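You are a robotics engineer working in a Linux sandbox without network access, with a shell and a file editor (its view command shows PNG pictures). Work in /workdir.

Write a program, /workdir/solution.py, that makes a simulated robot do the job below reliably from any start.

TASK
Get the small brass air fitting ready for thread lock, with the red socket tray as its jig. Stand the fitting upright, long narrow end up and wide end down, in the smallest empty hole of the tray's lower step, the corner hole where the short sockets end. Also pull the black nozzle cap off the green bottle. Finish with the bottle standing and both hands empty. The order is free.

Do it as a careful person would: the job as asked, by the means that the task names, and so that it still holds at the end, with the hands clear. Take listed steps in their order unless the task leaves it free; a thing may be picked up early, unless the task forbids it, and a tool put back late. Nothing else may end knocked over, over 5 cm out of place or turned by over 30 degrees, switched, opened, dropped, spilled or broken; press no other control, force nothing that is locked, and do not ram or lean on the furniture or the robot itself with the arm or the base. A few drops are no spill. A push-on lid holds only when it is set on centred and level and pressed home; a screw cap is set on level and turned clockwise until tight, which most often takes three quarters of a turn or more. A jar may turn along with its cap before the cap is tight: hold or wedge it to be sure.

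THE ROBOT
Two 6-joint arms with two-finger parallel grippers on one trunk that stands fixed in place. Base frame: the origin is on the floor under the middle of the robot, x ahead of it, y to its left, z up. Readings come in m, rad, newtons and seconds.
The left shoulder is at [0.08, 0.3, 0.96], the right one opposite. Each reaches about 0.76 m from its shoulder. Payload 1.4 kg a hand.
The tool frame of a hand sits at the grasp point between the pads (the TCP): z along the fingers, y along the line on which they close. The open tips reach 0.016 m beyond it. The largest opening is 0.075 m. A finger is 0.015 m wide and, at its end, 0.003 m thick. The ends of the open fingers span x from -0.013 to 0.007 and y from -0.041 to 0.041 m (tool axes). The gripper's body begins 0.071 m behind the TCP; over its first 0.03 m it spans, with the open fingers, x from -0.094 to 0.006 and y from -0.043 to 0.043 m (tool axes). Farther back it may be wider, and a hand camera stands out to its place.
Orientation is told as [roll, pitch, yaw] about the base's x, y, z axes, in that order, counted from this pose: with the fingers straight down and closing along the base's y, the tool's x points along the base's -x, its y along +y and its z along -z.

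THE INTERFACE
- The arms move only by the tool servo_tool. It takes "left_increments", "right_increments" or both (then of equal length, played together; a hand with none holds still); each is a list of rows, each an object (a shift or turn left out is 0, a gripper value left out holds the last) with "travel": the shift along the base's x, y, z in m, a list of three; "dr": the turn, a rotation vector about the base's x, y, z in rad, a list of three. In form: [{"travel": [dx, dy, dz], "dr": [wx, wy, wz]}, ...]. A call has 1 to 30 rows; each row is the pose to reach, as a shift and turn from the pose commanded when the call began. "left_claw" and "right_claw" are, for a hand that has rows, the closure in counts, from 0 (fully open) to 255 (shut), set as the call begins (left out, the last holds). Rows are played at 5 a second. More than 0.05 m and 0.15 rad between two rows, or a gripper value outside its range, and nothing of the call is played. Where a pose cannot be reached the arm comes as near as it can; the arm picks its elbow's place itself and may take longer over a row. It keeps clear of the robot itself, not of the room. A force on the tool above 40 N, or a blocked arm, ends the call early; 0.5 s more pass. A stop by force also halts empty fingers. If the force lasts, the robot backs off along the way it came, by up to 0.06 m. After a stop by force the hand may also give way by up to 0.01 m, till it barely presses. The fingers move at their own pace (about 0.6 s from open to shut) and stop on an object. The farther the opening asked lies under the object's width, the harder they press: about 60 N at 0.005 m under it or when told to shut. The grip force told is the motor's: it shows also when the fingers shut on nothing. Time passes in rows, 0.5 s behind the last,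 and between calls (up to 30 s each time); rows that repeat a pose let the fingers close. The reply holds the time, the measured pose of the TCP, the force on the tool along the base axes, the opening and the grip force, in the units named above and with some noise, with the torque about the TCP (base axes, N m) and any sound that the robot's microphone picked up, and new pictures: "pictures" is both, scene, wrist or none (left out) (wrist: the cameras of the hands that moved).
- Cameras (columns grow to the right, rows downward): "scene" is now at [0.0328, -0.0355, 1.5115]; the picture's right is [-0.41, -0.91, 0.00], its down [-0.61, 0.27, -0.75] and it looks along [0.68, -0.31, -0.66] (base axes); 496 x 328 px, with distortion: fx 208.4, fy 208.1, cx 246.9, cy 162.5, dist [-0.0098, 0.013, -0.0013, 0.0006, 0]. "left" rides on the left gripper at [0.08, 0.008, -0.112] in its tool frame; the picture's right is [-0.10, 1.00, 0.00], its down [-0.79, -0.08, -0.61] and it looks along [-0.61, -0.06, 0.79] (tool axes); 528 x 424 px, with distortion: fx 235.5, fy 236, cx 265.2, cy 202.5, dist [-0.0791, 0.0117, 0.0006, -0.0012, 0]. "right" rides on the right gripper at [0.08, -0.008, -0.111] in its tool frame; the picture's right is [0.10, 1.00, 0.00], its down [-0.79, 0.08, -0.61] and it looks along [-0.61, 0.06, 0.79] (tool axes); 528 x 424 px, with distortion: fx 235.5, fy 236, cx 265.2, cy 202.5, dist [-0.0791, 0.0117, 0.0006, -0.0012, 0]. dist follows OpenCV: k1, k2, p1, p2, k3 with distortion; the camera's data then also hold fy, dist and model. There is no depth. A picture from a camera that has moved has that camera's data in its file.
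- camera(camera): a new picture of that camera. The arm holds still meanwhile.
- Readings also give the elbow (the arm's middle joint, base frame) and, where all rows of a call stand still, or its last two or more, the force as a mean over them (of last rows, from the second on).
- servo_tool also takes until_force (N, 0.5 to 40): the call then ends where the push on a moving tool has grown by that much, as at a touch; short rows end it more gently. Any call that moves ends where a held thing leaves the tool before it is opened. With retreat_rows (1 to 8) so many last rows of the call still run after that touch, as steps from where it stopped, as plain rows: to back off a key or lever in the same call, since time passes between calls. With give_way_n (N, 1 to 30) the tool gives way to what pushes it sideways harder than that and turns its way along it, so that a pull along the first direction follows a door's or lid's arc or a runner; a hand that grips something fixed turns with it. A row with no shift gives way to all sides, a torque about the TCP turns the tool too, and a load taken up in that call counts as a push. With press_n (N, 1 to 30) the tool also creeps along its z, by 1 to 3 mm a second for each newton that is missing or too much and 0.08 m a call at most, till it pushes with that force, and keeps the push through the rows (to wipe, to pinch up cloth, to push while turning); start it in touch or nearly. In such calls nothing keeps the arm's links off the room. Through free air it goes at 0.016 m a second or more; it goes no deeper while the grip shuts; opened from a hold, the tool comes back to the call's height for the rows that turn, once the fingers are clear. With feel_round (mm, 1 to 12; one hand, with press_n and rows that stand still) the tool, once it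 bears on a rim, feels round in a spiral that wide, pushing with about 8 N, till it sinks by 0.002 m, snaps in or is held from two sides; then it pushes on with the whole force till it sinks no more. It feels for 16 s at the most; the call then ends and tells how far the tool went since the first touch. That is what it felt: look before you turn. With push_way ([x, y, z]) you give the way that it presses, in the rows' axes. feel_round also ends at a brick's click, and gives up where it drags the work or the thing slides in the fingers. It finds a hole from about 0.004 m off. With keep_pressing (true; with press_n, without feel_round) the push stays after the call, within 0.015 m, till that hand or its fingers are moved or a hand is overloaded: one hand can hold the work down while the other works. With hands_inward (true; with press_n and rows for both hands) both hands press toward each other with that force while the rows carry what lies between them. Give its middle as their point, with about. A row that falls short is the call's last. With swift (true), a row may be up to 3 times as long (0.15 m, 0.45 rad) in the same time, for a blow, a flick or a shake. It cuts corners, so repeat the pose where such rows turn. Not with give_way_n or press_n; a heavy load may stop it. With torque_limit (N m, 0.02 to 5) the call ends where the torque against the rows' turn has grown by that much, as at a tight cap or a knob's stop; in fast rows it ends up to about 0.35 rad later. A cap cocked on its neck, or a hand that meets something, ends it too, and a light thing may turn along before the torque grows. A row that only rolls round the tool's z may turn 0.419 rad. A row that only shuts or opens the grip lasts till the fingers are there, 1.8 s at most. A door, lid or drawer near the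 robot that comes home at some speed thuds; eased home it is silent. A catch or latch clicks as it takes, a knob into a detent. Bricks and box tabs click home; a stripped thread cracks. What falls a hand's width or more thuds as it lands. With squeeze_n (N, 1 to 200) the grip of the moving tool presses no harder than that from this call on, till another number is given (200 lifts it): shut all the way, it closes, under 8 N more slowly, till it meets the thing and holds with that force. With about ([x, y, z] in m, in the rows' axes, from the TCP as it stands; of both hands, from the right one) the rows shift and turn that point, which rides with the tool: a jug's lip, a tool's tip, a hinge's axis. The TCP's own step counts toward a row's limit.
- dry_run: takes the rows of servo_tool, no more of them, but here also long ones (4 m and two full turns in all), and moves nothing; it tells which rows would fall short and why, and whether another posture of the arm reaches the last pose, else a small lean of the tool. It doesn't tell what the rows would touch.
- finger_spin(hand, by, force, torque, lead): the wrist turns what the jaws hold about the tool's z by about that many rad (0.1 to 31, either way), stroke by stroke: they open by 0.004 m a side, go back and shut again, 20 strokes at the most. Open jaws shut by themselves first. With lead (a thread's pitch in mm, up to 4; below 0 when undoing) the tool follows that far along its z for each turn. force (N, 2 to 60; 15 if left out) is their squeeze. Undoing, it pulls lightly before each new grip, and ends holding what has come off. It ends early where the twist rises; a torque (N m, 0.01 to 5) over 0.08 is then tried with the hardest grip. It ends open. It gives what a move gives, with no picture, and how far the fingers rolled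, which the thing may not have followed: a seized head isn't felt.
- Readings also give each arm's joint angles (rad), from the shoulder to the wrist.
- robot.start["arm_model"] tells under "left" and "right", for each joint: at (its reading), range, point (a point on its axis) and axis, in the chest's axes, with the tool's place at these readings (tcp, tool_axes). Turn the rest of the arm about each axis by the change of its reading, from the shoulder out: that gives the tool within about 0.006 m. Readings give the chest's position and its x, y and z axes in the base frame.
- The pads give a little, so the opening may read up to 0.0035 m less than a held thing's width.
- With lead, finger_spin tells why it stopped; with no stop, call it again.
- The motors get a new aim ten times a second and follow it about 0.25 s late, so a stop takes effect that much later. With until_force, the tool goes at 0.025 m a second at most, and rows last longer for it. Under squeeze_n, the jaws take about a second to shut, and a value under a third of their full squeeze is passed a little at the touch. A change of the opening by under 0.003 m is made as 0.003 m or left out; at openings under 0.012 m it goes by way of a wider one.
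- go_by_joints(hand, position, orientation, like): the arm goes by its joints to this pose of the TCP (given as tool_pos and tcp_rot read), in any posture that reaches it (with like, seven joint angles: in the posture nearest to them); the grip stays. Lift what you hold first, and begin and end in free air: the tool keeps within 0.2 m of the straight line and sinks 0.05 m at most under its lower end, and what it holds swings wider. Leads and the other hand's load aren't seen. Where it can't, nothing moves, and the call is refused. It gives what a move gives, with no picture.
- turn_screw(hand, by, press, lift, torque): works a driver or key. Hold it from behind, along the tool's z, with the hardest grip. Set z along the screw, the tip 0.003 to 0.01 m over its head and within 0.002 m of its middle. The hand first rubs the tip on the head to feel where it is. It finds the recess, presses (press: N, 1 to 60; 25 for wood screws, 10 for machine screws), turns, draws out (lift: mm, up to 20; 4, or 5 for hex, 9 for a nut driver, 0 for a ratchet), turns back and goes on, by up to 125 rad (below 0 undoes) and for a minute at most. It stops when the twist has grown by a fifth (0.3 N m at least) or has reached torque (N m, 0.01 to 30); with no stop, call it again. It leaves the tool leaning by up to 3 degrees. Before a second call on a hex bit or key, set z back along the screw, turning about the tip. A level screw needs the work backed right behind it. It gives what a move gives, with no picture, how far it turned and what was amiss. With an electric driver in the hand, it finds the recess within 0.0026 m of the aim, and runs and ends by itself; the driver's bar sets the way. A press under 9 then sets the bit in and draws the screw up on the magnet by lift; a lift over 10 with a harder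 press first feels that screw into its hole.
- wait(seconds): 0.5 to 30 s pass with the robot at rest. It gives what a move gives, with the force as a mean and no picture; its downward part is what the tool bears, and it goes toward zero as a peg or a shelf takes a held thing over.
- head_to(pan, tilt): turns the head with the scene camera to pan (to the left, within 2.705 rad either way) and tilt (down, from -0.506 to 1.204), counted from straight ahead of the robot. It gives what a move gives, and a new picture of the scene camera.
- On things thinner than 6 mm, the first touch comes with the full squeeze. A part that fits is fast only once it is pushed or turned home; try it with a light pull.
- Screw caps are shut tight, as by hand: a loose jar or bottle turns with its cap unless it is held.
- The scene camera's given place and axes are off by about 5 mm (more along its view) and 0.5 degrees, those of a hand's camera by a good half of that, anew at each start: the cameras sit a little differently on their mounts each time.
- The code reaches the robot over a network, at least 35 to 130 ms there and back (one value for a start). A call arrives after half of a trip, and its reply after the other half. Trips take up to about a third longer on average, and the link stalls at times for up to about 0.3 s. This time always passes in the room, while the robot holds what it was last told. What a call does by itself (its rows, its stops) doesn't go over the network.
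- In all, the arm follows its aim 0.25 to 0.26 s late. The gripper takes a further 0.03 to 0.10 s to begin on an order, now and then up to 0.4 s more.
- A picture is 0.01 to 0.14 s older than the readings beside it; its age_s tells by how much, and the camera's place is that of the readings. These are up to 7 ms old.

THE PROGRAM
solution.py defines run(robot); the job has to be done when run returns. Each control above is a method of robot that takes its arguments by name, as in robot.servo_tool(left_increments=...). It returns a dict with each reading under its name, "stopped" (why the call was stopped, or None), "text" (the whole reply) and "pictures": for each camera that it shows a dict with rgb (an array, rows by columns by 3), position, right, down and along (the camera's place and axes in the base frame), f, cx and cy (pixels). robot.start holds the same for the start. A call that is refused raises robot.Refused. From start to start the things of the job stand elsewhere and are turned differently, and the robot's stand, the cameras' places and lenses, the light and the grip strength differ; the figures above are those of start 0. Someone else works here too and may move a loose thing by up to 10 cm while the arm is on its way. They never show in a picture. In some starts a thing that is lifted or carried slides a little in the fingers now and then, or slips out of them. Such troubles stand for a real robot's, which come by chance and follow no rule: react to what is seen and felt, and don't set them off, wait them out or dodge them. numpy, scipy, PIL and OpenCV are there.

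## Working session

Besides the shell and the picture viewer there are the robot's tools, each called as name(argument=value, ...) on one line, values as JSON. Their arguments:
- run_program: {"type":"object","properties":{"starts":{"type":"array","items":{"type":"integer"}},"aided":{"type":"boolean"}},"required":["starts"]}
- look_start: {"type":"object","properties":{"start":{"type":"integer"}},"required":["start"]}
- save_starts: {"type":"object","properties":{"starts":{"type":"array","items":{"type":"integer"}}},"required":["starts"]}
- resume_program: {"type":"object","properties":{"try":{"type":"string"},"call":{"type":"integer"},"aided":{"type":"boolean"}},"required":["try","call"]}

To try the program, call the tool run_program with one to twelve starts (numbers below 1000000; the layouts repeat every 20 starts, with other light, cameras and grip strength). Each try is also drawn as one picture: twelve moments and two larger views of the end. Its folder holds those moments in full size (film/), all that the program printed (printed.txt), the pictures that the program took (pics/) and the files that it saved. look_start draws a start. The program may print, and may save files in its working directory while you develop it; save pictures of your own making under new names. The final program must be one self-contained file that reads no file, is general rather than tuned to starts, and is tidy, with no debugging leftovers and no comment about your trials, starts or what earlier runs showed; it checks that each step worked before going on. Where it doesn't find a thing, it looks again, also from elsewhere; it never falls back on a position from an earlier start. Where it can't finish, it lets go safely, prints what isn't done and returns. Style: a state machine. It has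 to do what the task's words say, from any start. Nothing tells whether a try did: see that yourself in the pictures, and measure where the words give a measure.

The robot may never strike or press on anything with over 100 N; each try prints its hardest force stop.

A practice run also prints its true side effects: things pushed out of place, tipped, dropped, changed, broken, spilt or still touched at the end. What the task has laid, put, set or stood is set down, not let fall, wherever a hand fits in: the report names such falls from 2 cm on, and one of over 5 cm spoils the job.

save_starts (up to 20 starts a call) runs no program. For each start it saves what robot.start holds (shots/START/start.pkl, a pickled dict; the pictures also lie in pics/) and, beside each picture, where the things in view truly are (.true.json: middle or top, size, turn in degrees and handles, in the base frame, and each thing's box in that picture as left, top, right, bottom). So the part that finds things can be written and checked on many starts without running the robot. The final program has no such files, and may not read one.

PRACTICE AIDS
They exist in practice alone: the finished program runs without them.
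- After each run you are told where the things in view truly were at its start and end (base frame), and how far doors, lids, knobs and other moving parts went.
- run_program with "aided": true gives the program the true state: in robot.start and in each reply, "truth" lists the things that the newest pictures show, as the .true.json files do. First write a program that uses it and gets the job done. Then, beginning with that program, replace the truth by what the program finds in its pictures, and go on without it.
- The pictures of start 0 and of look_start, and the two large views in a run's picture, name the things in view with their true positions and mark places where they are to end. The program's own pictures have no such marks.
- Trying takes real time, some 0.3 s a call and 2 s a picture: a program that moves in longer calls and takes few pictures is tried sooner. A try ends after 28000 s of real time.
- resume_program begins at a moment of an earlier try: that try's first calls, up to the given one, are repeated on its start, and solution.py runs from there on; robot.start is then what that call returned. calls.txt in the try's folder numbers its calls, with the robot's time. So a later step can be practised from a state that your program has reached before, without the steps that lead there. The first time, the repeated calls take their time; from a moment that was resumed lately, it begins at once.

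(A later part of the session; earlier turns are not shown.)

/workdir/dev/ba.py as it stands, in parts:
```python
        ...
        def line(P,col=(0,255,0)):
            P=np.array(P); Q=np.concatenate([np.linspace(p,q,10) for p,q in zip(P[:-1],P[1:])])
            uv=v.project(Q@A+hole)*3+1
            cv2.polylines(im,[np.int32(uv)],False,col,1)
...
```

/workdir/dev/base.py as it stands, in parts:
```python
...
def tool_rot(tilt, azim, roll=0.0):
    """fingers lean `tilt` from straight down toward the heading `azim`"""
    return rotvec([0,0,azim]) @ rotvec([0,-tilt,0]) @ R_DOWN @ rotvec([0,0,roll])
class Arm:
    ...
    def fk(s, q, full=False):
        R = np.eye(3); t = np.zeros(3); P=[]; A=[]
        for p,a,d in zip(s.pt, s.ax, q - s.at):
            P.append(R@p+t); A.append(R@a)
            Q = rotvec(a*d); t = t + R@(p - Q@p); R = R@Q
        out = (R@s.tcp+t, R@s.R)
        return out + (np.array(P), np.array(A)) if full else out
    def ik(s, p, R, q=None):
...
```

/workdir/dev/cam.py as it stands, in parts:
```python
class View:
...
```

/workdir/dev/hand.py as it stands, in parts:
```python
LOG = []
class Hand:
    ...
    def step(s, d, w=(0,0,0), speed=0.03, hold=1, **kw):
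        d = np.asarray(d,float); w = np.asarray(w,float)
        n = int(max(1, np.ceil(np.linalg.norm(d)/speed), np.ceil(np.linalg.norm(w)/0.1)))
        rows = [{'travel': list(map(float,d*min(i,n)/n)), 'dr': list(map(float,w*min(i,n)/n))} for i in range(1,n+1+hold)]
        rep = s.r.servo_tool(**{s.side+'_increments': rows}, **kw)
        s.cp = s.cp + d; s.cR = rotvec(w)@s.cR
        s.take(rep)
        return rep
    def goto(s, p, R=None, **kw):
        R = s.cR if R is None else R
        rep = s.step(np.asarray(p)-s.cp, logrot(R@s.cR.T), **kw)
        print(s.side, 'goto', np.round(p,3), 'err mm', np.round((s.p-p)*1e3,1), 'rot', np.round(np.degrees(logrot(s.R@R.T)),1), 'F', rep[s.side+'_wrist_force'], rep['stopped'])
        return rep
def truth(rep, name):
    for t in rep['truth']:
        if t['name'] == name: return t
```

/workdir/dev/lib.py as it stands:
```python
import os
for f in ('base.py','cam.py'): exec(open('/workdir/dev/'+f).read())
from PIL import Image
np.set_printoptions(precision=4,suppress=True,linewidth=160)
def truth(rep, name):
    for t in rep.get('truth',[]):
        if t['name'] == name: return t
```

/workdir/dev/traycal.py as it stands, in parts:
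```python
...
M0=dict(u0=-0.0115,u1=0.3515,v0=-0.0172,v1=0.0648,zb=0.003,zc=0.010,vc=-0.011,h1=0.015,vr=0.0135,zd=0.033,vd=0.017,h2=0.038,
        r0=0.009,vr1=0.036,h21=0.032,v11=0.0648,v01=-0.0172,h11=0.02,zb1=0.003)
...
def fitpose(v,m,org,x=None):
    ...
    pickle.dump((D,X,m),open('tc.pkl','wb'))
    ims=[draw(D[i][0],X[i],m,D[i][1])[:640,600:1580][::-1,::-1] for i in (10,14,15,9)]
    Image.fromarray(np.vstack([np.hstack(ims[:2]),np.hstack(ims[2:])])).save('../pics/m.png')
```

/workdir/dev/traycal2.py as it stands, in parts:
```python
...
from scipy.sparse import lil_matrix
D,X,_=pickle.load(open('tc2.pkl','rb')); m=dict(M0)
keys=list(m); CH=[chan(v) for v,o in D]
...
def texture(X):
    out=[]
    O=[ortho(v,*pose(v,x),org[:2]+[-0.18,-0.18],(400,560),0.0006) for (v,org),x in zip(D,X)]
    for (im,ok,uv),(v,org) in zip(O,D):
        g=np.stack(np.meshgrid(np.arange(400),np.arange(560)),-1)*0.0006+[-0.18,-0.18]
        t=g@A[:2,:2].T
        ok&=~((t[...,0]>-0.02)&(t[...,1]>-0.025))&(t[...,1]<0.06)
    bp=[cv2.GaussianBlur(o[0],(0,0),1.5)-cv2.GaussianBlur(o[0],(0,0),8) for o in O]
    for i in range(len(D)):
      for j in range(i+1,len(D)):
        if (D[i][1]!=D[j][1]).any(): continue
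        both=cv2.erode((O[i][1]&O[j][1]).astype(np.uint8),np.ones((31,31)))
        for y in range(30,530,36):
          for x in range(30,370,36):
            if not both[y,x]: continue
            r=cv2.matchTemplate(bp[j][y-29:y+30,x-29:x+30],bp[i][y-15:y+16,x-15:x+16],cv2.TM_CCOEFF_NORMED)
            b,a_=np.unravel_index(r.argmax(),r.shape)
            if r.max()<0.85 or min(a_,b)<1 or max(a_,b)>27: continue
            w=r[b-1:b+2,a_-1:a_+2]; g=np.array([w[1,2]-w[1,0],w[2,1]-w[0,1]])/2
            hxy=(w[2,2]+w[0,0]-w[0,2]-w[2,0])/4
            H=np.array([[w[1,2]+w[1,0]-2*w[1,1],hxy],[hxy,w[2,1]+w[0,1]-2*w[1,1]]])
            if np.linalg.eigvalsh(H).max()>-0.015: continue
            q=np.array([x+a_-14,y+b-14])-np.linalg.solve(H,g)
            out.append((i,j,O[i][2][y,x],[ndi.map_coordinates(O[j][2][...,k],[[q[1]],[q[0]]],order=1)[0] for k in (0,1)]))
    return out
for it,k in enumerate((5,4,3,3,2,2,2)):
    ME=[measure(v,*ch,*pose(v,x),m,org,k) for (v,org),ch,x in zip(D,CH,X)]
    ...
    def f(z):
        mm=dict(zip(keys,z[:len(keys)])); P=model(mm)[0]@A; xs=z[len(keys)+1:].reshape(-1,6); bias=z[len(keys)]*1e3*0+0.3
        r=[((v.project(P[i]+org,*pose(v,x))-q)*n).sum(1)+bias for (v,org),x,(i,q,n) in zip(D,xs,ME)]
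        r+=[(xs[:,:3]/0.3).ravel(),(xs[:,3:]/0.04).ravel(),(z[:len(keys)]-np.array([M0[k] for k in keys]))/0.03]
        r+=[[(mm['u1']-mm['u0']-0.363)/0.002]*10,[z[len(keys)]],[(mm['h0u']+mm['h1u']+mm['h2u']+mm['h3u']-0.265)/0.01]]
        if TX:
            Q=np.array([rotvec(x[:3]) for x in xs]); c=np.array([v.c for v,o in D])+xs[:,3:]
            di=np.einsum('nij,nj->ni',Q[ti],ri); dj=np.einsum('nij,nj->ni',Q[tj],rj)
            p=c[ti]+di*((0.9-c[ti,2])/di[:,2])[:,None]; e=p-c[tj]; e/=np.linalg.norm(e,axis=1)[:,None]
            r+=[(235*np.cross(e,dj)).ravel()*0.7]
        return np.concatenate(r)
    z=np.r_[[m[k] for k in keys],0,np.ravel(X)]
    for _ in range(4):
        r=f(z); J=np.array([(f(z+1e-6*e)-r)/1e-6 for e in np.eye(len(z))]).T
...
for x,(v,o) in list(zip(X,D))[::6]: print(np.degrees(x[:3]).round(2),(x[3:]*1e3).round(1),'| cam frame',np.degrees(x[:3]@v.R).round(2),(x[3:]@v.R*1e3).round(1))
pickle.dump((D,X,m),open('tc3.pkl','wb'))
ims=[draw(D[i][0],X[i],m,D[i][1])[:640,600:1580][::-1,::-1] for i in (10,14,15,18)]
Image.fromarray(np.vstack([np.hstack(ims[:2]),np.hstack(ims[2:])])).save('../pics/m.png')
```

```bash
cd /workdir/dev; cat > plot.py <<'EOF'
import numpy as np,cv2
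def plots(panels,out='/workdir/pics/m.png',cols=3,w=520,h=330):
    rows=(len(panels)+cols-1)//cols
    im=np.full((rows*h,cols*w,3),255,np.uint8)
    C=[(200,0,0),(0,0,220),(0,150,0),(150,0,150),(0,140,200),(90,90,90)]
    for k,(title,curves) in enumerate(panels):
        ox,oy=(k%cols)*w,(k//cols)*h
        xs=np.concatenate([c[0] for c in curves]);ys=np.concatenate([c[1] for c in curves])
        x0,x1,y0,y1=xs.min(),xs.max()+1e-9,ys.min(),ys.max()+1e-9
        f=lambda x,y:np.int32(np.c_[ox+55+(x-x0)/(x1-x0)*(w-70),oy+h-25-(y-y0)/(y1-y0)*(h-50)])
        for t in np.linspace(0,1,5):
            y=y0+t*(y1-y0);p=f(np.array([x0,x1]),np.array([y,y]));cv2.line(im,p[0],p[1],(220,220,220));cv2.putText(im,'%.3g'%y,(ox+2,p[0,1]),0,0.4,(0,0,0))
            x=x0+t*(x1-x0);p=f(np.array([x]),np.array([y0]));cv2.putText(im,'%.3g'%x,(p[0,0]-15,oy+h-8),0,0.4,(0,0,0))
        for i,c in enumerate(curves):
            p=f(np.asarray(c[0]),np.asarray(c[1]))
            if len(c)<3: cv2.polylines(im,[p],False,C[i%6])
            for q in p: cv2.circle(im,q,2,C[i%6],-1)
        cv2.putText(im,title,(ox+60,oy+15),0,0.5,(0,0,0))
    cv2.imwrite(out,im)
EOF
python3 -c "
from plot import *
A=[np.load(f'../runs/004_start{s}/fr.npy') for s in (10,2)]
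plots([(f'J{j+1} read vs cmd mrad',[((a[:,1+j]-a[0,1+j])*1e3,(a[:,7+j]-a[0,1+j])*1e3) for a in A]) for j in range(6)])
np.set_printoptions(precision=1,suppress=True,linewidth=150)
a=A[0];print(np.c_[a[:,0]*1e3,(a[:,7:13]-a[:,1:7])*1e3,a[:,19:22]][[0,1,2,3,7,8,10,14,18,22,27,36,47,48,49,50,51,52,53,54,55]])
"
```

```text
[[  5.   -7.4 -18.5  26.  -23.1  -9.3 -12.4  -7.3  -1.7  -3.1]
 [ 10.   -4.   -9.    7.  -11.6  -2.9 -10.   -6.3  -1.7  -2.8]
 [ 15.   -5.8  -9.9   4.5 -11.1  -7.7 -12.7  -0.2  -1.4  -0.3]
 [ 20.   -3.9 -11.7   6.3  -4.9  -3.7  -6.3  -7.3  -1.7  -3.6]
 [ 40.   -4.2  -8.5   6.5 -12.6  -5.3  -5.2  -1.7  -0.7  -0.8]
 [ 37.   -2.   -6.    3.9  -9.6  -2.8  -2.7  -4.5  -2.   -2.1]
 [ 31.    2.3   2.  -12.6   6.9   2.6   2.9  -4.8  -1.5  -1.8]
 [ 19.    2.7  11.7 -13.8   7.9   1.2   2.7   8.    1.9   3.7]
 [  7.    3.5  10.9  -1.2   2.9   4.2   5.1  -3.3   0.   -2.3]
 [ -5.    3.3  13.6  -5.7   1.5   2.4   4.5   4.3   1.2   1.3]
 [-20.    4.4  20.8 -12.7  10.3   3.2   6.2   5.8   1.2   0.5]
 [ -2.   -3.5   1.8  16.   -7.4  -4.6  -7.6   6.8   1.4   2.9]
 [ 20.   -0.3 -12.9  20.1 -11.5  -3.8  -5.    3.9   0.6   2.3]
 [ 20.   -0.3 -13.1  20.8 -12.   -3.8  -5.    3.5   0.5   1. ]
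 [ 20.   -0.3 -13.6  21.8 -12.4  -3.7  -5.    4.2   1.1   1.9]
 [ 20.   -0.1 -13.5  21.5 -12.3  -3.6  -4.8   3.1   1.7   1.7]
 [-20.    5.5  12.8   1.9   8.6   5.6   0.5  -0.9   1.2  -0.7]
 [ 20.   -5.6 -22.1  29.8 -17.1  -6.5  -6.   -3.3  -1.4  -0.4]
 [-20.    6.7  16.   -5.8   8.2   5.5   3.5   2.4   1.1   1.2]
 [  0.   -1.   -4.9  18.  -14.8  -0.5  -3.5  -2.9  -2.6  -1.3]
 [  0.   -0.8  -4.6  17.2 -14.2  -0.4  -3.4  -2.9  -1.1  -1.5]]
```

View /workdir/pics/m.png

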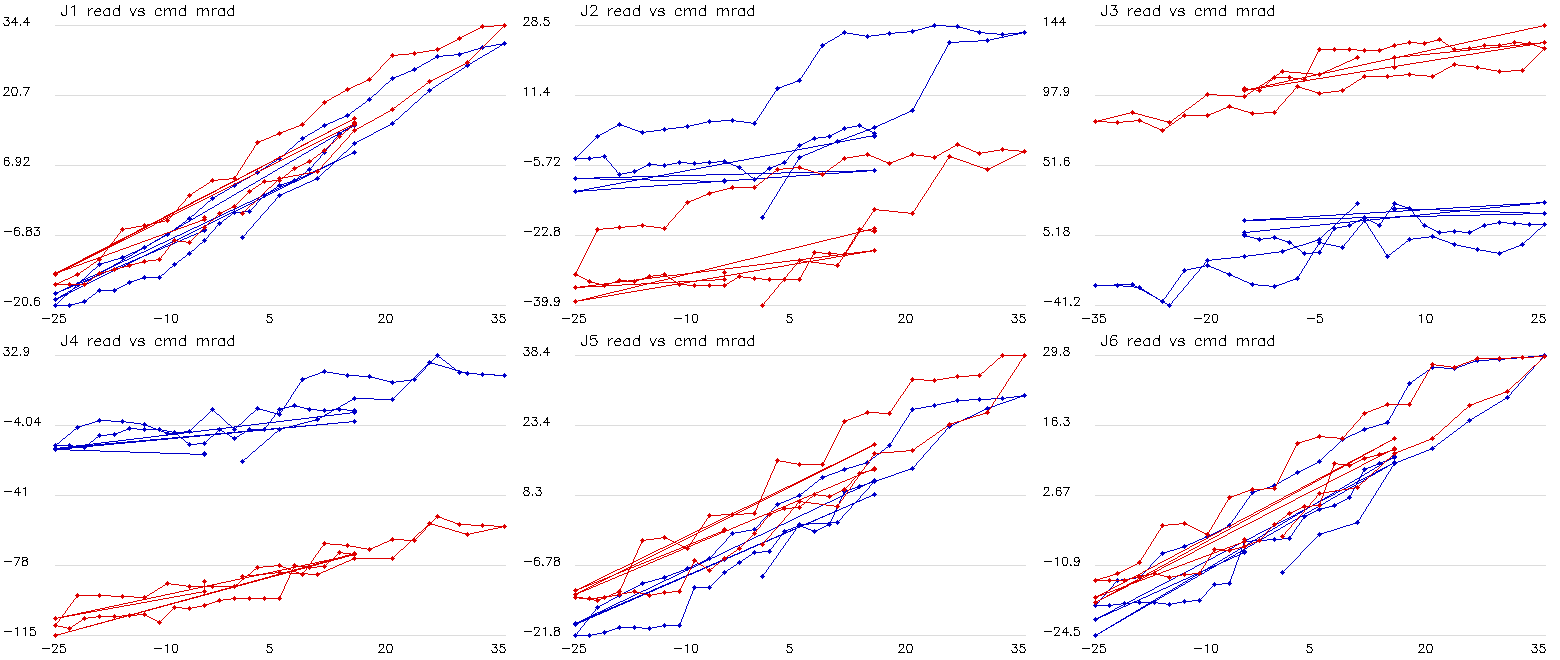

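```bash
cd /workdir/dev; cat > ex4.py <<'EOF'
def run(robot):
    R = Hand(robot,'right')
    d = np.radians
    R.goto(np.r_[R.cp[:2],0.99],tool_rot(d(15),0))
    R.goto([0.62,-0.18,1.02],tool_rot(d(45),0.2),hold=2)
    p0=R.cp.copy()
    out=[]
    for ax in (2,0,1):
        seq = list(-np.arange(1,17)*0.0015)+list(-0.024+np.arange(1,17)*0.0015) if ax==2 else list(-np.arange(1,11)*0.001)+list(-0.01+np.arange(1,11)*0.001)
        for s in seq+[0,0]:
            p=p0.copy(); p[ax]+=s
            R.step(p-R.cp, hold=1)
            q,_ = R.arm.ik(R.cp,R.cR,R.q)
            qr,_=R.arm.ik(R.p,R.R,R.q)
            out.append(np.r_[ax,q,qr,R.q,R.rep['right_wrist_force'],R.rep['t'],R.cp-p0,R.p-p0])
    np.save('fr.npy',np.array(out))
EOF
cat base.py hand.py ex4.py > ../solution.py
```

```text
(no output)
```

run_program(starts=[10,2], aided=true)

```text
start 10: the program ran to its end; ended at 84 s after 80 calls; force stops 0; side effects: none; picture: runs/005_start10/film.png
truly, at the start (base frame, m): brass air fitting middle [0.509, -0.212, 0.913], turned 173.0 degrees; red tray front row 1/4 hole top [0.587, -0.176, 0.904], turned -105.0 degrees; thread lock bottle middle [0.519, 0.108, 0.975], turned -169.0 degrees; nozzle cap middle [0.519, 0.108, 1.039], turned -169.0 degrees; tester hex middle [0.453, -0.788, 0.95], turned to 0.0 degrees (shut 0.0, open 60.0); red peak pointer middle [0.498, -0.767, 0.946], turned to 0.0 degrees (shut 0.0, open 62.0); grease brush middle [0.441, 0.672, 0.903], turned -82.0 degrees
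truly, at the end (base frame, m): brass air fitting middle [0.509, -0.212, 0.913], turned 173.0 degrees; red tray front row 1/4 hole top [0.587, -0.176, 0.904], turned -105.0 degrees; thread lock bottle middle [0.519, 0.108, 0.975], turned -169.0 degrees; short socket middle [0.593, -0.156, 0.917], turned -111.0 degrees; short socket middle [0.599, -0.136, 0.917], turned -131.0 degrees; short socket middle [0.604, -0.116, 0.917], turned -107.0 degrees; large drive adapter middle [0.693, -0.224, 0.922], turned -62.0 degrees; short socket middle [0.701, -0.205, 0.917], turned -152.0 degrees; short socket middle [0.706, -0.185, 0.917], turned 16.0 degrees; small drive adapter middle [0.687, -0.245, 0.917], turned -64.0 degrees; short socket middle [0.61, -0.095, 0.917], turned -139.0 degrees; short socket middle [0.712, -0.163, 0.917], turned 66.0 degrees; short socket middle [0.717, -0.143, 0.917], turned -142.0 degrees; short socket middle [0.618, -0.074, 0.918], turned -35.0 degrees; deep socket middle [0.741, -0.22, 0.935], turned 110.0 degrees; deep socket middle [0.749, -0.191, 0.935], turned 73.0 degrees
truly, parts that move: tester hex turns from 0 (shut) to 60 (open) degrees: 0 at the start, 0 to 0 on the way, 0 at the end; red peak pointer turns from 0 (shut) to 62 (open) degrees: 0 at the start, 0 to 0 on the way, 0 at the end
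right goto [ 0.243 -0.468  0.99 ] err mm [0.6 1.3 0.4] rot [-0.1  0.3 -0.1] F [2.1, -1.7, 2.5] None
right goto [ 0.62 -0.18  1.02] err mm [ 0.6 -3.   0.3] rot [-0.1 -0.5  0.2] F [-0.5, 0.8, -0.9] None

start 2: the program ran to its end; ended at 81 s after 80 calls; force stops 0; side effects: none; picture: runs/005_start2/film.png
truly, at the start (base frame, m): brass air fitting middle [0.506, -0.372, 0.913], turned 156.0 degrees; red tray front row 1/4 hole top [0.637, -0.176, 0.904], turned -105.0 degrees; thread lock bottle middle [0.516, 0.02, 0.975], turned 1.0 degrees; tester hex middle [0.503, -0.788, 0.95], turned to 0.0 degrees (shut 0.0, open 60.0); red peak pointer middle [0.548, -0.767, 0.946], turned to 0.0 degrees (shut 0.0, open 62.0); nozzle cap middle [0.516, 0.02, 1.039], turned 1.0 degrees
truly, at the end (base frame, m): brass air fitting middle [0.506, -0.372, 0.913], turned 156.0 degrees; red tray front row 1/4 hole top [0.637, -0.176, 0.904], turned -105.0 degrees; thread lock bottle middle [0.516, 0.02, 0.975], turned 1.0 degrees; short socket middle [0.643, -0.156, 0.917], turned -111.0 degrees; short socket middle [0.649, -0.136, 0.917], turned -131.0 degrees; short socket middle [0.654, -0.116, 0.917], turned -107.0 degrees; short socket middle [0.66, -0.095, 0.917], turned -139.0 degrees; short socket middle [0.668, -0.074, 0.918], turned -35.0 degrees; large drive adapter middle [0.743, -0.224, 0.922], turned -62.0 degrees; short socket middle [0.751, -0.205, 0.917], turned -152.0 degrees; small drive adapter middle [0.737, -0.245, 0.917], turned -64.0 degrees; short socket middle [0.756, -0.185, 0.917], turned 16.0 degrees; short socket middle [0.675, -0.05, 0.918], turned -109.0 degrees; short socket middle [0.762, -0.163, 0.917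], turned 66.0 degrees; short socket middle [0.767, -0.143, 0.917], turned -142.0 degrees; deep socket middle [0.719, -0.042, 0.935], turned -85.0 degrees
truly, parts that move: tester hex turns from 0 (shut) to 60 (open) degrees: 0 at the start, 0 to 0 on the way, 0 at the end; red peak pointer turns from 0 (shut) to 62 (open) degrees: 0 at the start, 0 to 0 on the way, 0 at the end
right goto [ 0.27  -0.584  0.99 ] err mm [-0.3  1.1 -6.5] rot [0.5 0.6 0. ] F [-2.1, 4.1, -3.6] None
right goto [ 0.62 -0.18  1.02] err mm [-2.1 -1.5  3.7] rot [0.1 0.2 0.1] F [-4.5, -2.2, -1.8] None
```

```bash
cd /workdir/dev; python3 -c "
from plot import *
A=[np.load(f'../runs/005_start{s}/fr.npy') for s in (10,2)]
P=[]
for a in A:
  n=np.arange(len(a))
  P+=[('xyz'[k]+' cmd/read mm',[(n,a[:,23+k]*1e3),(n,a[:,26+k]*1e3)]) for k in range(3)]
a=A[0]
P+=[(f'J{j+1} cmd/read mrad',[(n,(a[:,1+j]-a[0,1+j])*1e3),(n,(a[:,7+j]-a[0,1+j])*1e3)]) for j in range(6)]
plots(P,w=620)
"
```

```text
(no output)
```

View /workdir/pics/m.png

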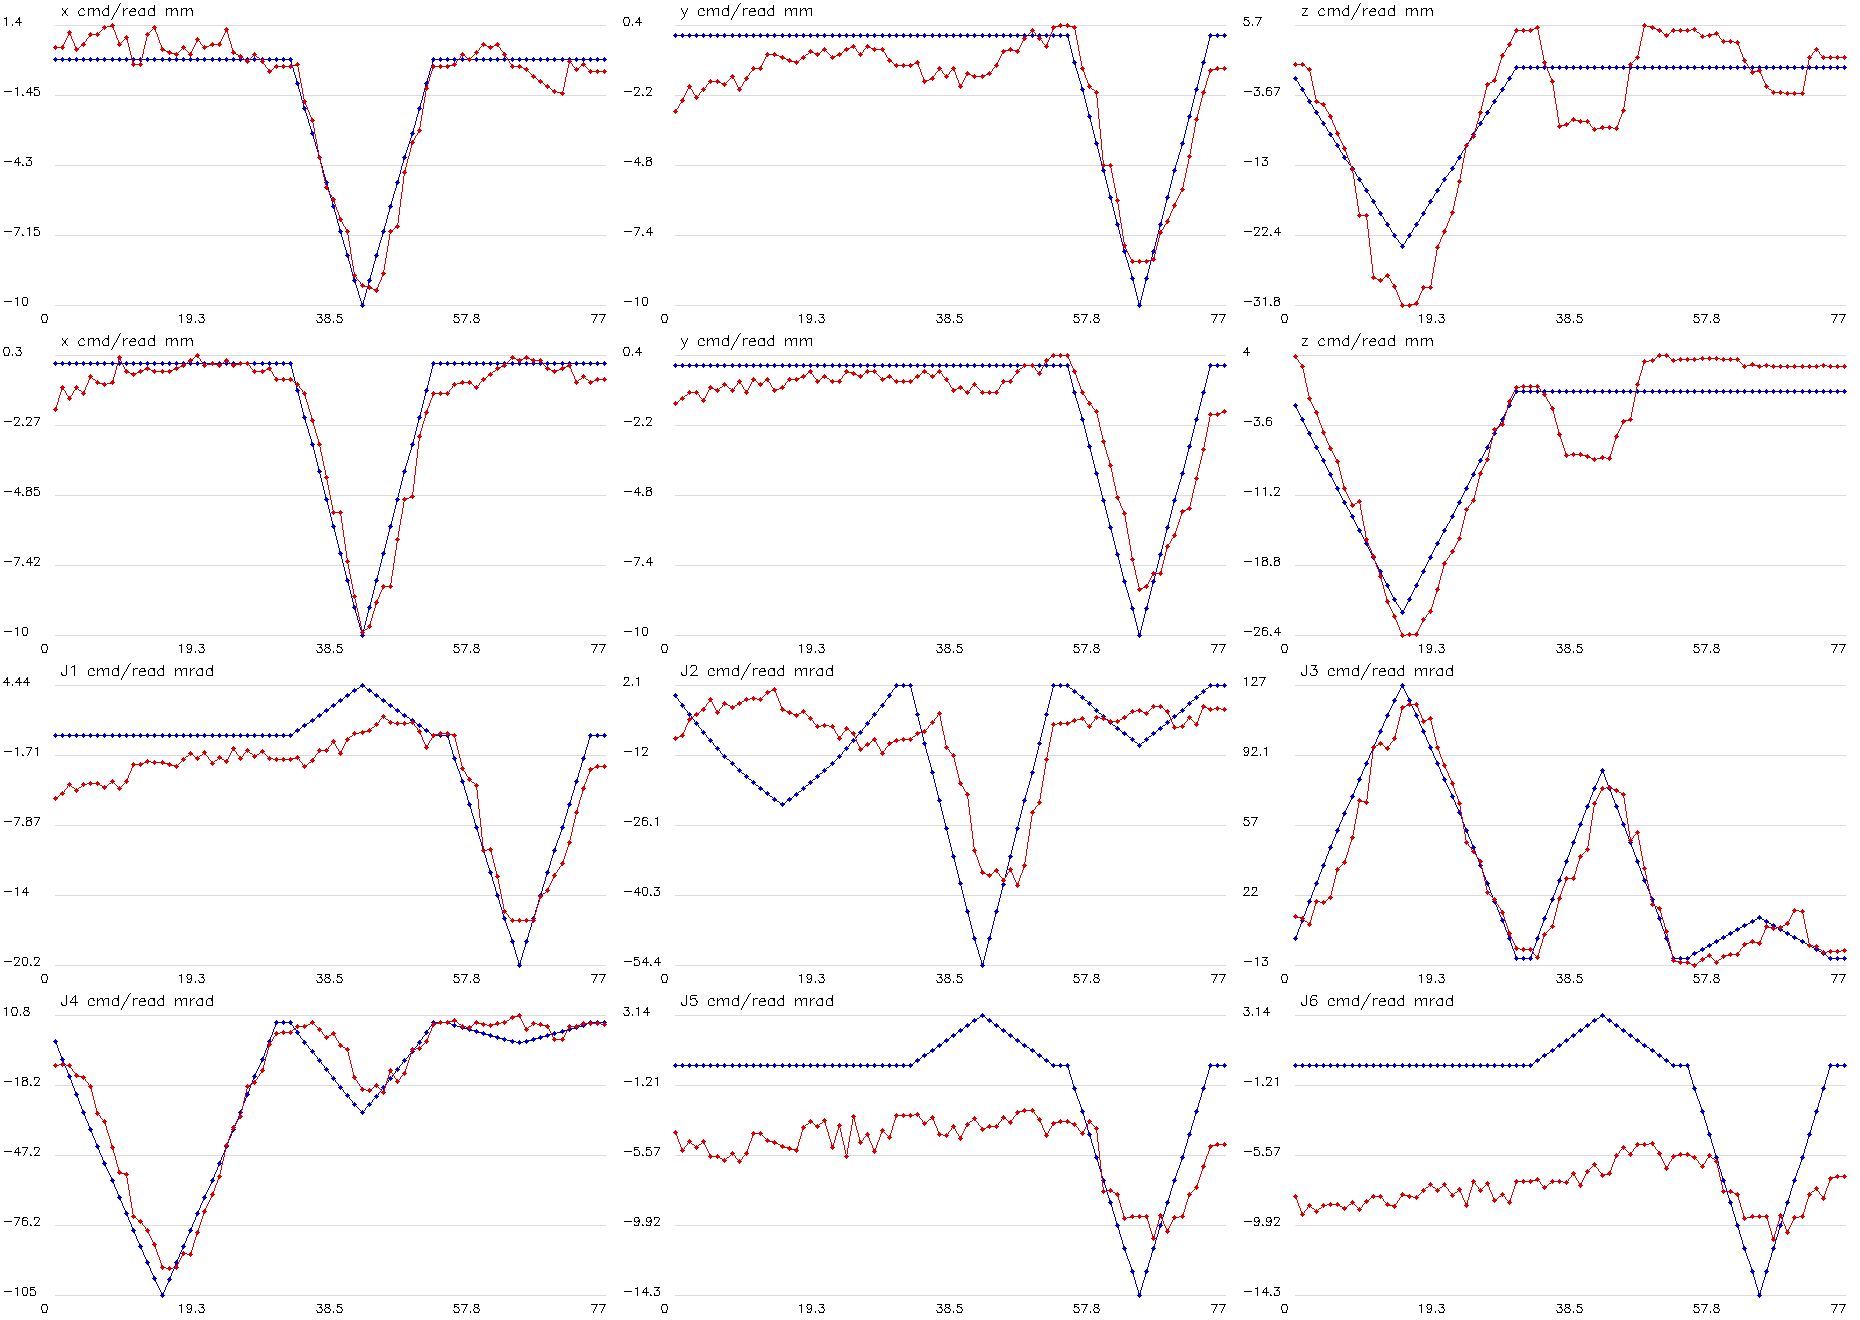

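```bash
cd /workdir/dev; cat > ex5.py <<'EOF'
def run(robot):
    L, R = Hand(robot,'left'), Hand(robot,'right')
    d = np.radians
    fit = np.array(truth(robot.start,'brass air fitting')['centre'])
    hole = np.array(truth(robot.start,'red tray front row 1/4 hole')['top'])
    bot = np.array(truth(robot.start,'thread lock bottle')['centre'])
    def az(p, h): return np.arctan2(p[1]-(0.3 if h is L else -0.3), p[0]-0.06)
    def u(a): return np.array([np.cos(a),np.sin(a),0])
    def views(h, c, lst, **kw):
        a = az(c,h)
        for tilt, back, up, da in lst:
            p, Q = c-back*u(a+d(da))+[0,0,up], tool_rot(d(tilt),a+d(da))
            if h.arm.ik(p,Q,h.q)[1] > 1e-3: print('skip'); continue
            h.goto(p,Q, pictures='wrist', hold=3, **kw)
    L.goto([0.4,0.32,1.06],tool_rot(d(35),0)); R.goto([0.36,-0.36,1.06],tool_rot(d(35),0))
    views(R,fit,[(30,0.05,0.10,0),(30,0.0,0.08,0),(45,-0.02,0.07,-20),(52,-0.04,0.065,0),(52,-0.04,0.065,-35),(52,0,0.06,-40),(50,0.0,0.06,20)])
    views(R,hole,[(40,0.06,0.12,0),(45,-0.01,0.13,0),(45,0.0,0.1,-20),(45,0.0,0.1,10),(45,0.0,0.07,10),(45,0.0,0.07,-10)])
    R.goto([0.42,-0.25,1.1],tool_rot(d(45),0.2))
    views(R,bot,[(45,0.16,0.12,0),(60,0.08,0.1,0),(70,0.04,0.08,0),(70,0.04,0.08,25),(70,0.04,0.08,-25),(70,0.08,0.08,0)])
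    R.goto([0.4,-0.3,1.06],tool_rot(d(45),0))
    views(L,hole+[0.08,0.3,0],[(35,0.12,0.14,0),(45,0.02,0.13,0),(45,0.04,0.12,-25),(45,0.06,0.1,-40),(50,0.02,0.1,10)])
    views(L,hole+[0.05,0.19,0],[(45,0.06,0.14,0),(50,0.02,0.11,0),(50,0.06,0.11,-10)])
    L.goto([0.42,0.25,1.1],tool_rot(d(45),-0.2))
    views(L,bot,[(45,0.16,0.12,0),(60,0.08,0.1,0),(70,0.04,0.08,0),(70,0.04,0.08,-25),(70,0.04,0.08,25),(70,0.08,0.08,0)])
    L.goto([0.36,0.1,1.17],tool_rot(d(60),d(-80)))
    R.goto([0.38,-0.15,1.17],tool_rot(d(60),d(10)))
    R.goto([0.39,-0.01,1.17],tool_rot(d(60),d(10)))
    LOG.append(robot.camera(camera='left'))
    R.step([0,0,0],hold=4,right_claw=220,pictures='both')
    LOG.append(robot.camera(camera='left'))
    R.goto([0.40,-0.01,1.12],tool_rot(d(60),d(10)))
    LOG.append(robot.camera(camera='left'))
    pickle.dump(LOG, open('log.pkl','wb'))
EOF
cat base.py hand.py ex5.py > ../solution.py
```

```text
(no output)
```

run_program(starts=[3], aided=true)

```text
start 3: the program ran to its end; ended at 90 s after 44 calls; force stops 0; side effects: none; picture: runs/006_start3/film.png
truly, at the start (base frame, m): brass air fitting middle [0.531, -0.161, 0.913], turned 10.0 degrees; red tray front row 1/4 hole top [0.587, -0.126, 0.904], turned -105.0 degrees; thread lock bottle middle [0.452, 0.001, 0.975], turned -93.0 degrees; nozzle cap middle [0.452, 0.001, 1.039], turned -93.0 degrees; tester hex middle [0.453, -0.738, 0.95], turned to 0.0 degrees (shut 0.0, open 60.0); red peak pointer middle [0.498, -0.717, 0.946], turned to 0.0 degrees (shut 0.0, open 62.0); short socket middle [0.641, 0.054, 0.918], turned -103.0 degrees; short socket middle [0.633, 0.026, 0.918], turned -105.0 degrees; deep socket middle [0.719, 0.17, 0.935], turned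 45.0 degrees; deep socket middle [0.714, 0.15, 0.935], turned 15.0 degrees; deep socket middle [0.708, 0.129, 0.935], turned 95.0 degrees
truly, at the end (base frame, m): brass air fitting middle [0.531, -0.161, 0.913], turned 10.0 degrees; red tray front row 1/4 hole top [0.587, -0.126, 0.904], turned -105.0 degrees; thread lock bottle middle [0.452, 0.001, 0.975], turned -93.0 degrees; nozzle cap middle [0.452, 0.001, 1.039], turned -93.0 degrees; short socket middle [0.604, -0.066, 0.917], turned -107.0 degrees; short socket middle [0.61, -0.045, 0.917], turned -139.0 degrees; short socket middle [0.599, -0.086, 0.917], turned -131.0 degrees; short socket middle [0.618, -0.024, 0.918], turned -35.0 degrees; short socket middle [0.593, -0.106, 0.917], turned -111.0 degrees; short socket middle [0.625, 0.0, 0.918], turned -109.0 degrees; short socket middle [0.641, 0.054, 0.918], turned -103.0 degrees; deep socket middle [0.669, 0.008, 0.935], turned -85.0 degrees; socket tray middle [0.654, 0.032, 0.919], turned -105.0 degrees; deep socket middle [0.678, 0.035, 0.935], turned -113.0 degrees; deep socket middle [0.686, 0.062, 0.935], turned -83.0 degrees; deep socket middle [0.694, 0.086, 0.935], turned 65.0 degrees
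truly, parts that move: tester hex turns from 0 (shut) to 60 (open) degrees: 0 at the start, 0 to 0 on the way, 0 at the end; red peak pointer turns from 0 (shut) to 62 (open) degrees: 0 at the start, 0 to 0 on the way, 0 at the end; universal joint head turns from -28 (shut) to 28 (open) degrees: 13 at the start, 13 to 13 on the way, 13 at the end
 [ 0.42 -0.25  1.1 ] err mm [ 2.8  1.8 -2.3] rot [ 0.1  0.1 -0.3] F [4.1, 1.0, 1.6] None
right goto [ 0.325 -0.096  1.095] err mm [-0.3 -0.6  0.6] rot [ 0.3 -0.2  0. ] F [0.3, -0.1, 0.3] None
right goto [ 0.389 -0.048  1.075] err mm [-1.1 -0.4  3.6] rot [ 0.2  0.  -0.3] F [0.3, -1.9, 1.7] None
right goto [ 0.42  -0.023  1.055] err mm [-0.3  0.8  3.7] rot [ 0.4 -0.2  0. ] F [-1.0, -0.5, 1.0] None
right goto [ 0.434 -0.034  1.055] err mm [-1.3 -0.4  0.2] rot [ 0.5 -0.  -0.3] F [-4.8, -0.6, -1.9] None
right goto [ 0.413 -0.008  1.055] err mm [-0.4 -1.3 -0.4] rot [ 0.1 -0.3  0.3] F [-2.1, -3.0, -2.2] None
right goto [ 0.389 -0.048  1.055] err mm [2.7 2.4 2.3] rot [ 0.5 -0.2 -0.3] F [2.6, 3.1, 1.6] None
right goto [ 0.4  -0.3   1.06] err mm [ 0.3  0.7 -1.2] rot [-0.  -0.1 -0.2] F [-3.6, -0.2, -4.8] None
left goto [0.55  0.198 1.044] err mm [-1.6  1.7  1.6] rot [-0.2 -0.3  0. ] F [-7.0, 1.6, -3.4] None
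skip
left goto [0.635 0.198 1.024] err mm [ 0.6 -1.5 -1.4] rot [ 0.1 -0.   0.1] F [2.8, -0.6, 2.3] None
skip
left goto [0.647 0.175 1.004] err mm [-0.7  1.3 -5.6] rot [ 0.2  0.8 -0.5] F [1.1, 0.8, -0.5] None
left goto [0.581 0.087 1.044] err mm [ 2.  -0.2 -9.3] rot [0.3 0.5 0.5] F [2.7, -0.2, -0.7] None
left goto [0.618 0.072 1.014] err mm [0.1 1.  7.7] rot [-0.2 -0.8  0.3] F [-0.8, 0.3, 1.2] None
left goto [0.586 0.096 1.014] err mm [ 0.5 -1.5 -5.8] rot [0.2 0.6 0.3] F [3.4, -1.1, 1.6] None
left goto [0.42 0.25 1.1 ] err mm [ 1.9 -2.1 -0.5] rot [-0.  -0.2 -0.6] F [1.0, -0.5, -1.0] None
left goto [0.325 0.098 1.095] err mm [-0.3 -0.   1.5] rot [-0.3 -0.1 -0.2] F [0.3, -0.1, 1.6] None
left goto [0.388 0.05  1.075] err mm [-1.4  1.2  4.9] rot [-0.3 -0.1 -0.1] F [-1.2, -0.5, 1.5] None
left goto [0.42  0.025 1.055] err mm [-1.1 -0.2  5.2] rot [-0.4 -0.4 -0.2] F [-0.4, -0.1, 1.6] None
left goto [0.433 0.036 1.055] err mm [-1.8 -0.3 -0.1] rot [-0.3 -0.3  0.1] F [-4.0, 0.8, -2.7] None
left goto [0.413 0.01  1.055] err mm [-0.1  1.8  0.3] rot [-0.3 -0.5 -0.4] F [-1.7, 3.2, -2.0] None
left goto [0.388 0.05  1.055] err mm [ 0.2 -2.   0. ] rot [-0.  -0.  -0.1] F [2.3, -2.6, 0.7] None
left goto [0.36 0.1  1.17] err mm [-1.4  0.7 -0.9] rot [ 0.2 -0.   0.2] F [-3.8, -1.4, -3.9] None
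right goto [ 0.38 -0.15  1.17] err mm [ 1.5 -0.5 -0.3] rot [-0.1  0.   0.2] F [-0.6, -2.0, -3.5] None
right goto [ 0.39 -0.01  1.17] err mm [-0.2 -1.1  0.2] rot [0.  0.1 0.2] F [-0.6, -3.7, -4.3] None
right goto [ 0.4  -0.01  1.12] err mm [ 0.9  2.  -3.6] rot [-0.1  0.3 -0.1] F [2.7, 4.6, 3.2] None
```

```bash
cd /workdir; ls runs/006_start3/pics/*.png | wc -l; python3 -c "
from PIL import Image
import glob
f=sorted(glob.glob('runs/006_start3/pics/*left.png'));g=sorted(glob.glob('runs/006_start3/pics/*right.png'))
M=Image.new('RGB',(1800,1300))
for i,x in enumerate([f[-3],f[-1]]): M.paste(Image.open(x).rotate(180).resize((900,723),Image.BICUBIC),(900*i,0))
for i,x in enumerate([g[-1],g[-5],f[-7]]): M.paste(Image.open(x).rotate(180).crop((114,120,414,408)).resize((600,576),Image.BICUBIC),(600*i,724))
M.save('pics/m.png')"
```

```text
39
```

View /workdir/pics/m.png

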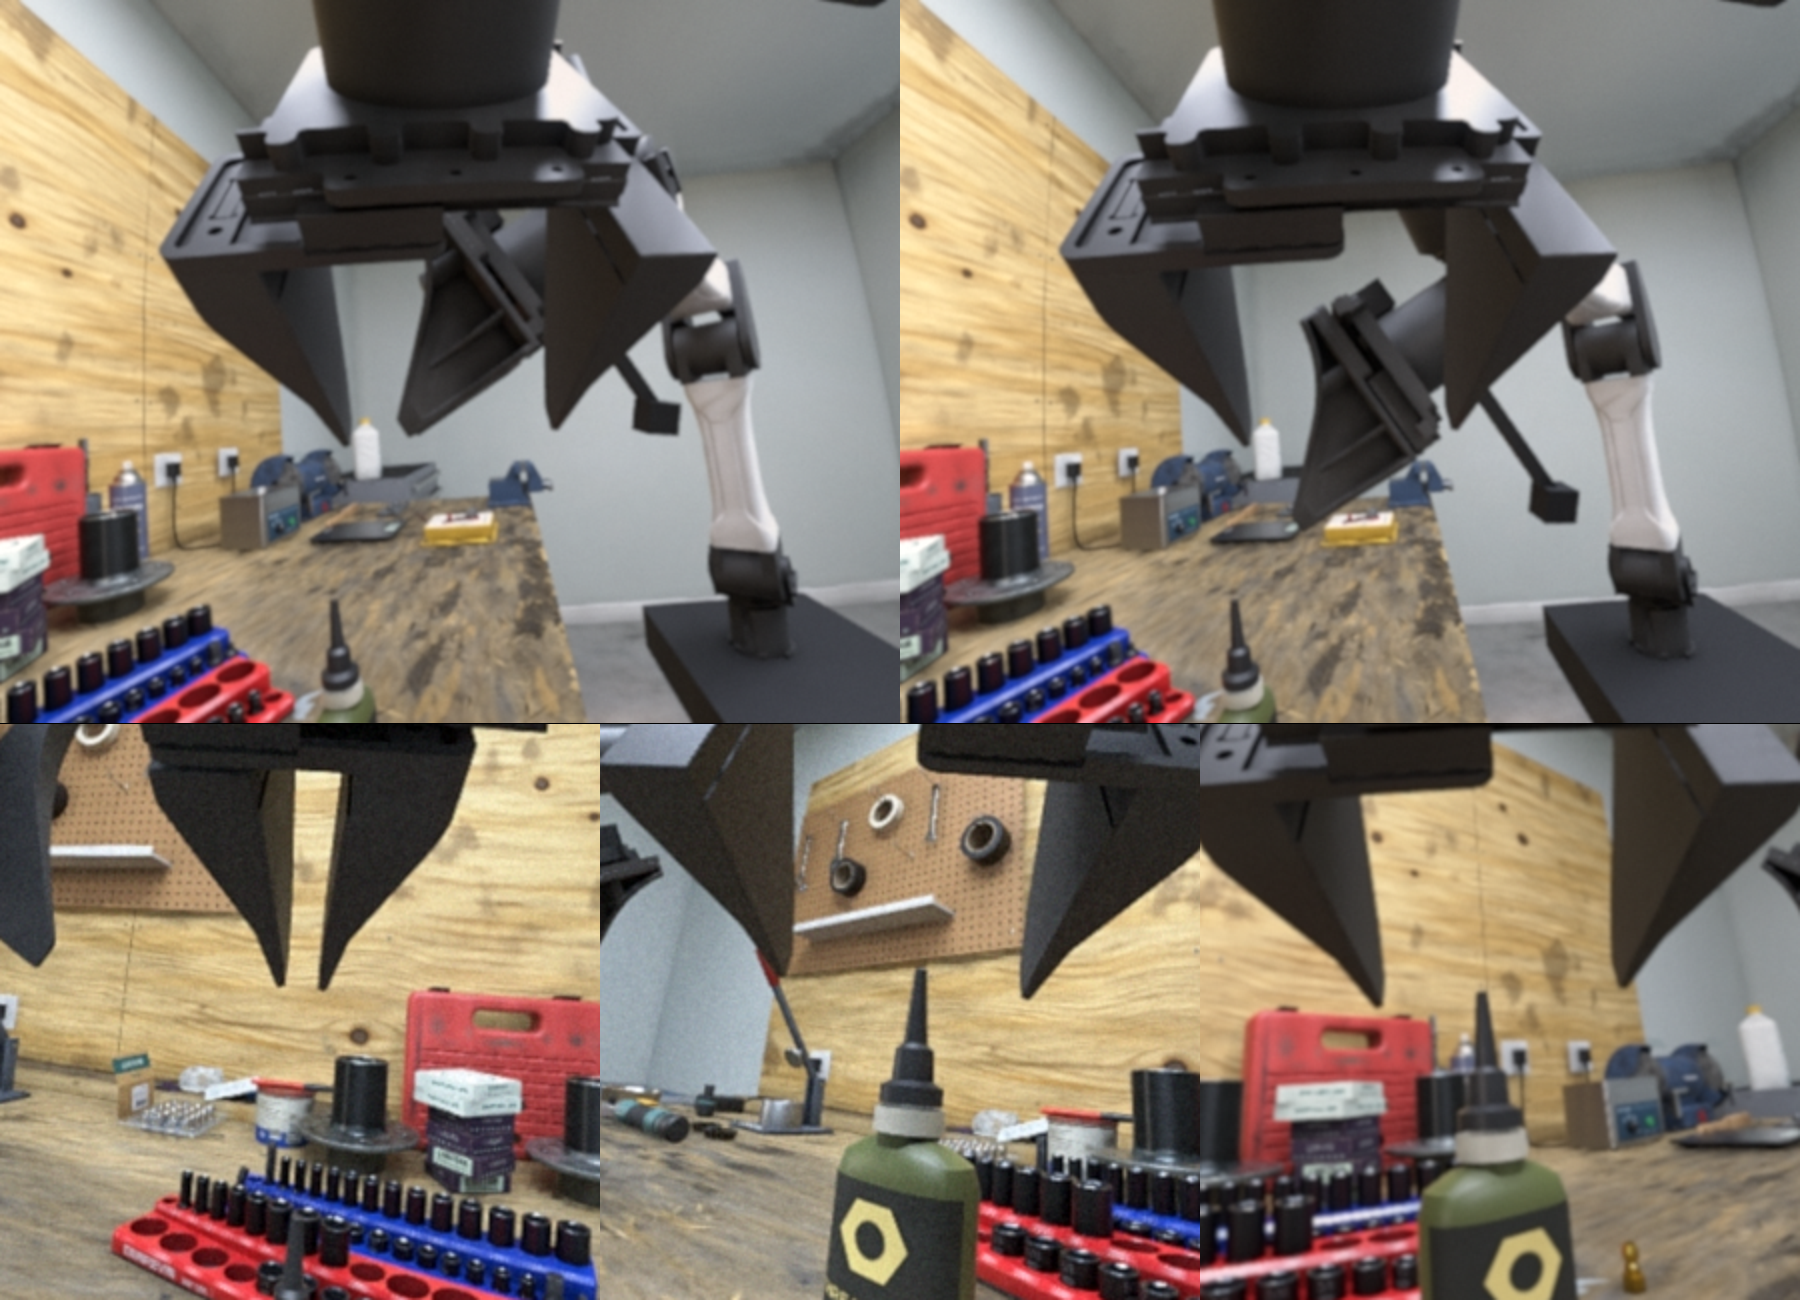

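```bash
cd /workdir/dev; cat > traycal3.py <<'EOF'
from traycal import *
D,X,m=pickle.load(open('tc3.pkl','rb'))
D=D[:20];X=X[:20]
L=pickle.load(open('../runs/006_start3/log.pkl','rb'))
org=np.array([0.587,-0.126,0.9]); META=[]
for side in ('right','left'):
    arm=Arm(L[0],side); dq=None
    reps=[r for r in L[2:-5] if side in r.get('pictures',{})]
    for k,r in enumerate(reps):
        v=View(r['pictures'][side]); q=np.array(r[side+'_joint angles'])[arm.k]
        p,R,P,Ax=arm.fk(q,True); J=np.r_[Ax.T,np.cross(Ax,v.c-P).T]
        x,n,e=fitpose(v,m,org,None if dq is None else J@dq)
        if dq is None:
            W=np.array([5*57]*3+[500]*3)[:,None]; dq=np.linalg.lstsq(np.r_[J*W,np.eye(6)*10],np.r_[x*W[:,0],np.zeros(6)],rcond=None)[0]
        print(side,k,np.degrees(x[:3]).round(1),(x[3:]*1e3).round(1),n,round(e,2))
        if n>60: D.append((v,org));X.append(x);META.append((side,k,q))
pickle.dump((D,X,m),open('tc4.pkl','wb'));pickle.dump(META,open('meta.pkl','wb'))
EOF
python3 traycal3.py | awk 'NR%3==1'
python3 - <<'EOF'
s=open('traycal2.py').read()
s=s.replace("D,X,_=pickle.load(open('tc2.pkl','rb')); m=dict(M0)","D,X,m=pickle.load(open('tc4.pkl','rb'))")
s=s.replace("(400,560),0.0006","(400,900),0.0006").replace("np.arange(560)","np.arange(900)").replace("range(30,530,36)","range(30,870,44)").replace("range(30,370,36)","range(30,370,44)")
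s=s.replace("(5,4,3,3,2,2,2)","(4,3,2,2,2)").replace("it>=2","it>=1").replace("range(4):","range(3):")
s=s.replace("open('tc3.pkl','wb')","open('tc5.pkl','wb')").replace("(10,14,15,18)","(29,40,41,43)").replace("[:640,600:1580]","[60:700,300:1280]")
s=s.replace("ok&=~((t[...,0]>-0.02)","ok&=cv2.erode(np.uint8(cv2.remap(np.float32(v.rgb[...,0])-v.rgb[...,1],uv[...,0],uv[...,1],1)>-6),np.ones((5,5)))>0\n        ok&=~((t[...,0]>-0.02)").replace("for (im,ok,uv),(v,org) in zip(O,D):","for (im,ok,uv),(v,org) in zip(O,D):")
s=s.replace("+bias for (v,org)","+0.3 for (v,org)")
open('traycal4.py','w').write(s)
EOF
time python3 traycal4.py
```

```text
right 0 [ 1.  -0.5 -0.4] [-3.2  1.8  0.5] 262 0.31
right 3 [ 0.8 -0.1 -0.1] [-4.8  3.9  1.5] 215 0.27
right 6 [ 0.7  0.4 -0.2] [-5.2  2.2  4.1] 191 0.31
right 9 [ 0.9 -0.7 -0.2] [-3.1  2.1 -0.5] 256 0.21
right 12 [ 0.9 -0.3 -0.3] [-3.5  1.4  0.5] 243 0.26
right 15 [0.9 0.4 1.3] [-5.6 -5.8  4.8] 116 0.37
right 18 [ -3.3 -12.7  -0.6] [ 77.2   2.6 -81. ] 76 0.17
left 2 [-0.4 -0.4  1.8] [-3.6 -1.9  9.3] 115 0.4
left 5 [-0.1  0.5  1.8] [-5.3 -3.2 11.4] 260 0.34
left 8 [-0.9  1.   1.5] [-8.2 -3.6 15.2] 45 0.28
left 11 [ 1.6 -3.   0.4] [ 5.2 -9.5 -6.3] 54 0.77
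4 0 0.2082999301843578 0.2095920280331101 bias 0.0
3 3078 0.2181523500478125 0.04192527919745145 bias 0.0
2 3043 0.20008402509967885 0.03826624353073593 bias 0.0
2 3052 0.1937729890456791 0.03816935056214528 bias 0.0
2 3049 0.19516381656321682 0.038102661871598775 bias 0.0
{'u0': -11.64, 'u1': 351.4, 'v0': -17.21, 'v1': 63.16, 'zb': 4.04, 'zc': 10.33, 'vc': -12.77, 'h1': 15.27, 'vr': 15.25, 'zd': 33.7, 'vd': 17.72, 'h2': 38.63, 'r0': 9.25, 'vr1': 38.6, 'h21': 31.24, 'v11': 68.25, 'v01': -16.17, 'h11': 22.32, 'zb1': 4.49, 'h0u': 8.91, 'h0v': 38.29, 'h0r': 18.35, 'h1u': 48.14, 'h1v': 39.11, 'h1r': 17.63, 'h2u': 85.91, 'h2v': 40.18, 'h2r': 16.34, 'h3u': 120.45, 'h3v': 42.8, 'h3r': 14.02, 'h4u': 219.66, 'h4v': 5.64, 'h4r': 14.17, 'h5u': 254.05, 'h5v': 8.11, 'h5r': 16.76, 'h6u': 291.68, 'h6v': 8.98, 'h6r': 17.73, 'h7u': 331.38, 'h7v': 11.86, 'h7r': 18.37}
[0.36 5.24 0.04] [ 2.2 -5.8  1.4] | cam frame [4.93 0.82 1.61] [-6.2  1.2  0.2]
[-0.29  4.95  0.46] [ 3.6 -6.9 -5.3] | cam frame [ 4.64  0.9  -1.57] [-5.3 -6.   5. ]
[0.08 5.52 0.1 ] [ 2.3 -6.4 -0.2] | cam frame [5.21 0.89 1.57] [-6.7 -0.5  0.4]
[-0.34  5.14  0.32] [ 3.6 -7.6 -2.3] | cam frame [ 5.09  0.6  -0.65] [-7.3 -2.3  4.3]
[ 0.69 -0.65 -0.14] [-5.1  3.1  2.2] | cam frame [-0.44 -0.17  0.83] [ 1.5  2.3 -5.8]
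[ 0.44 -0.38 -0.19] [-7.5  2.1  2.1] | cam frame [-0.54 -0.2   0.2 ] [ 5.6  1.8 -5.6]
[ 0.35 -0.12  0.21] [-8.8 -1.4  2.5] | cam frame [-0.38  0.16  0.1 ] [ 7.   4.5 -3.9]
[-0.77 -1.24  1.83] [-6.3 -0.2  4.7] | cam frame [-1.32  1.89 -0.42] [-2.6  4.  -6.3]
[-1.67 -1.46  1.96] [-11.3  -6.1   3.9] | cam frame [-1.65  2.4  -0.53] [-8.3  7.4 -7.4]
real	0m41.277s
user	0m42.793s
sys	0m0.931s
```

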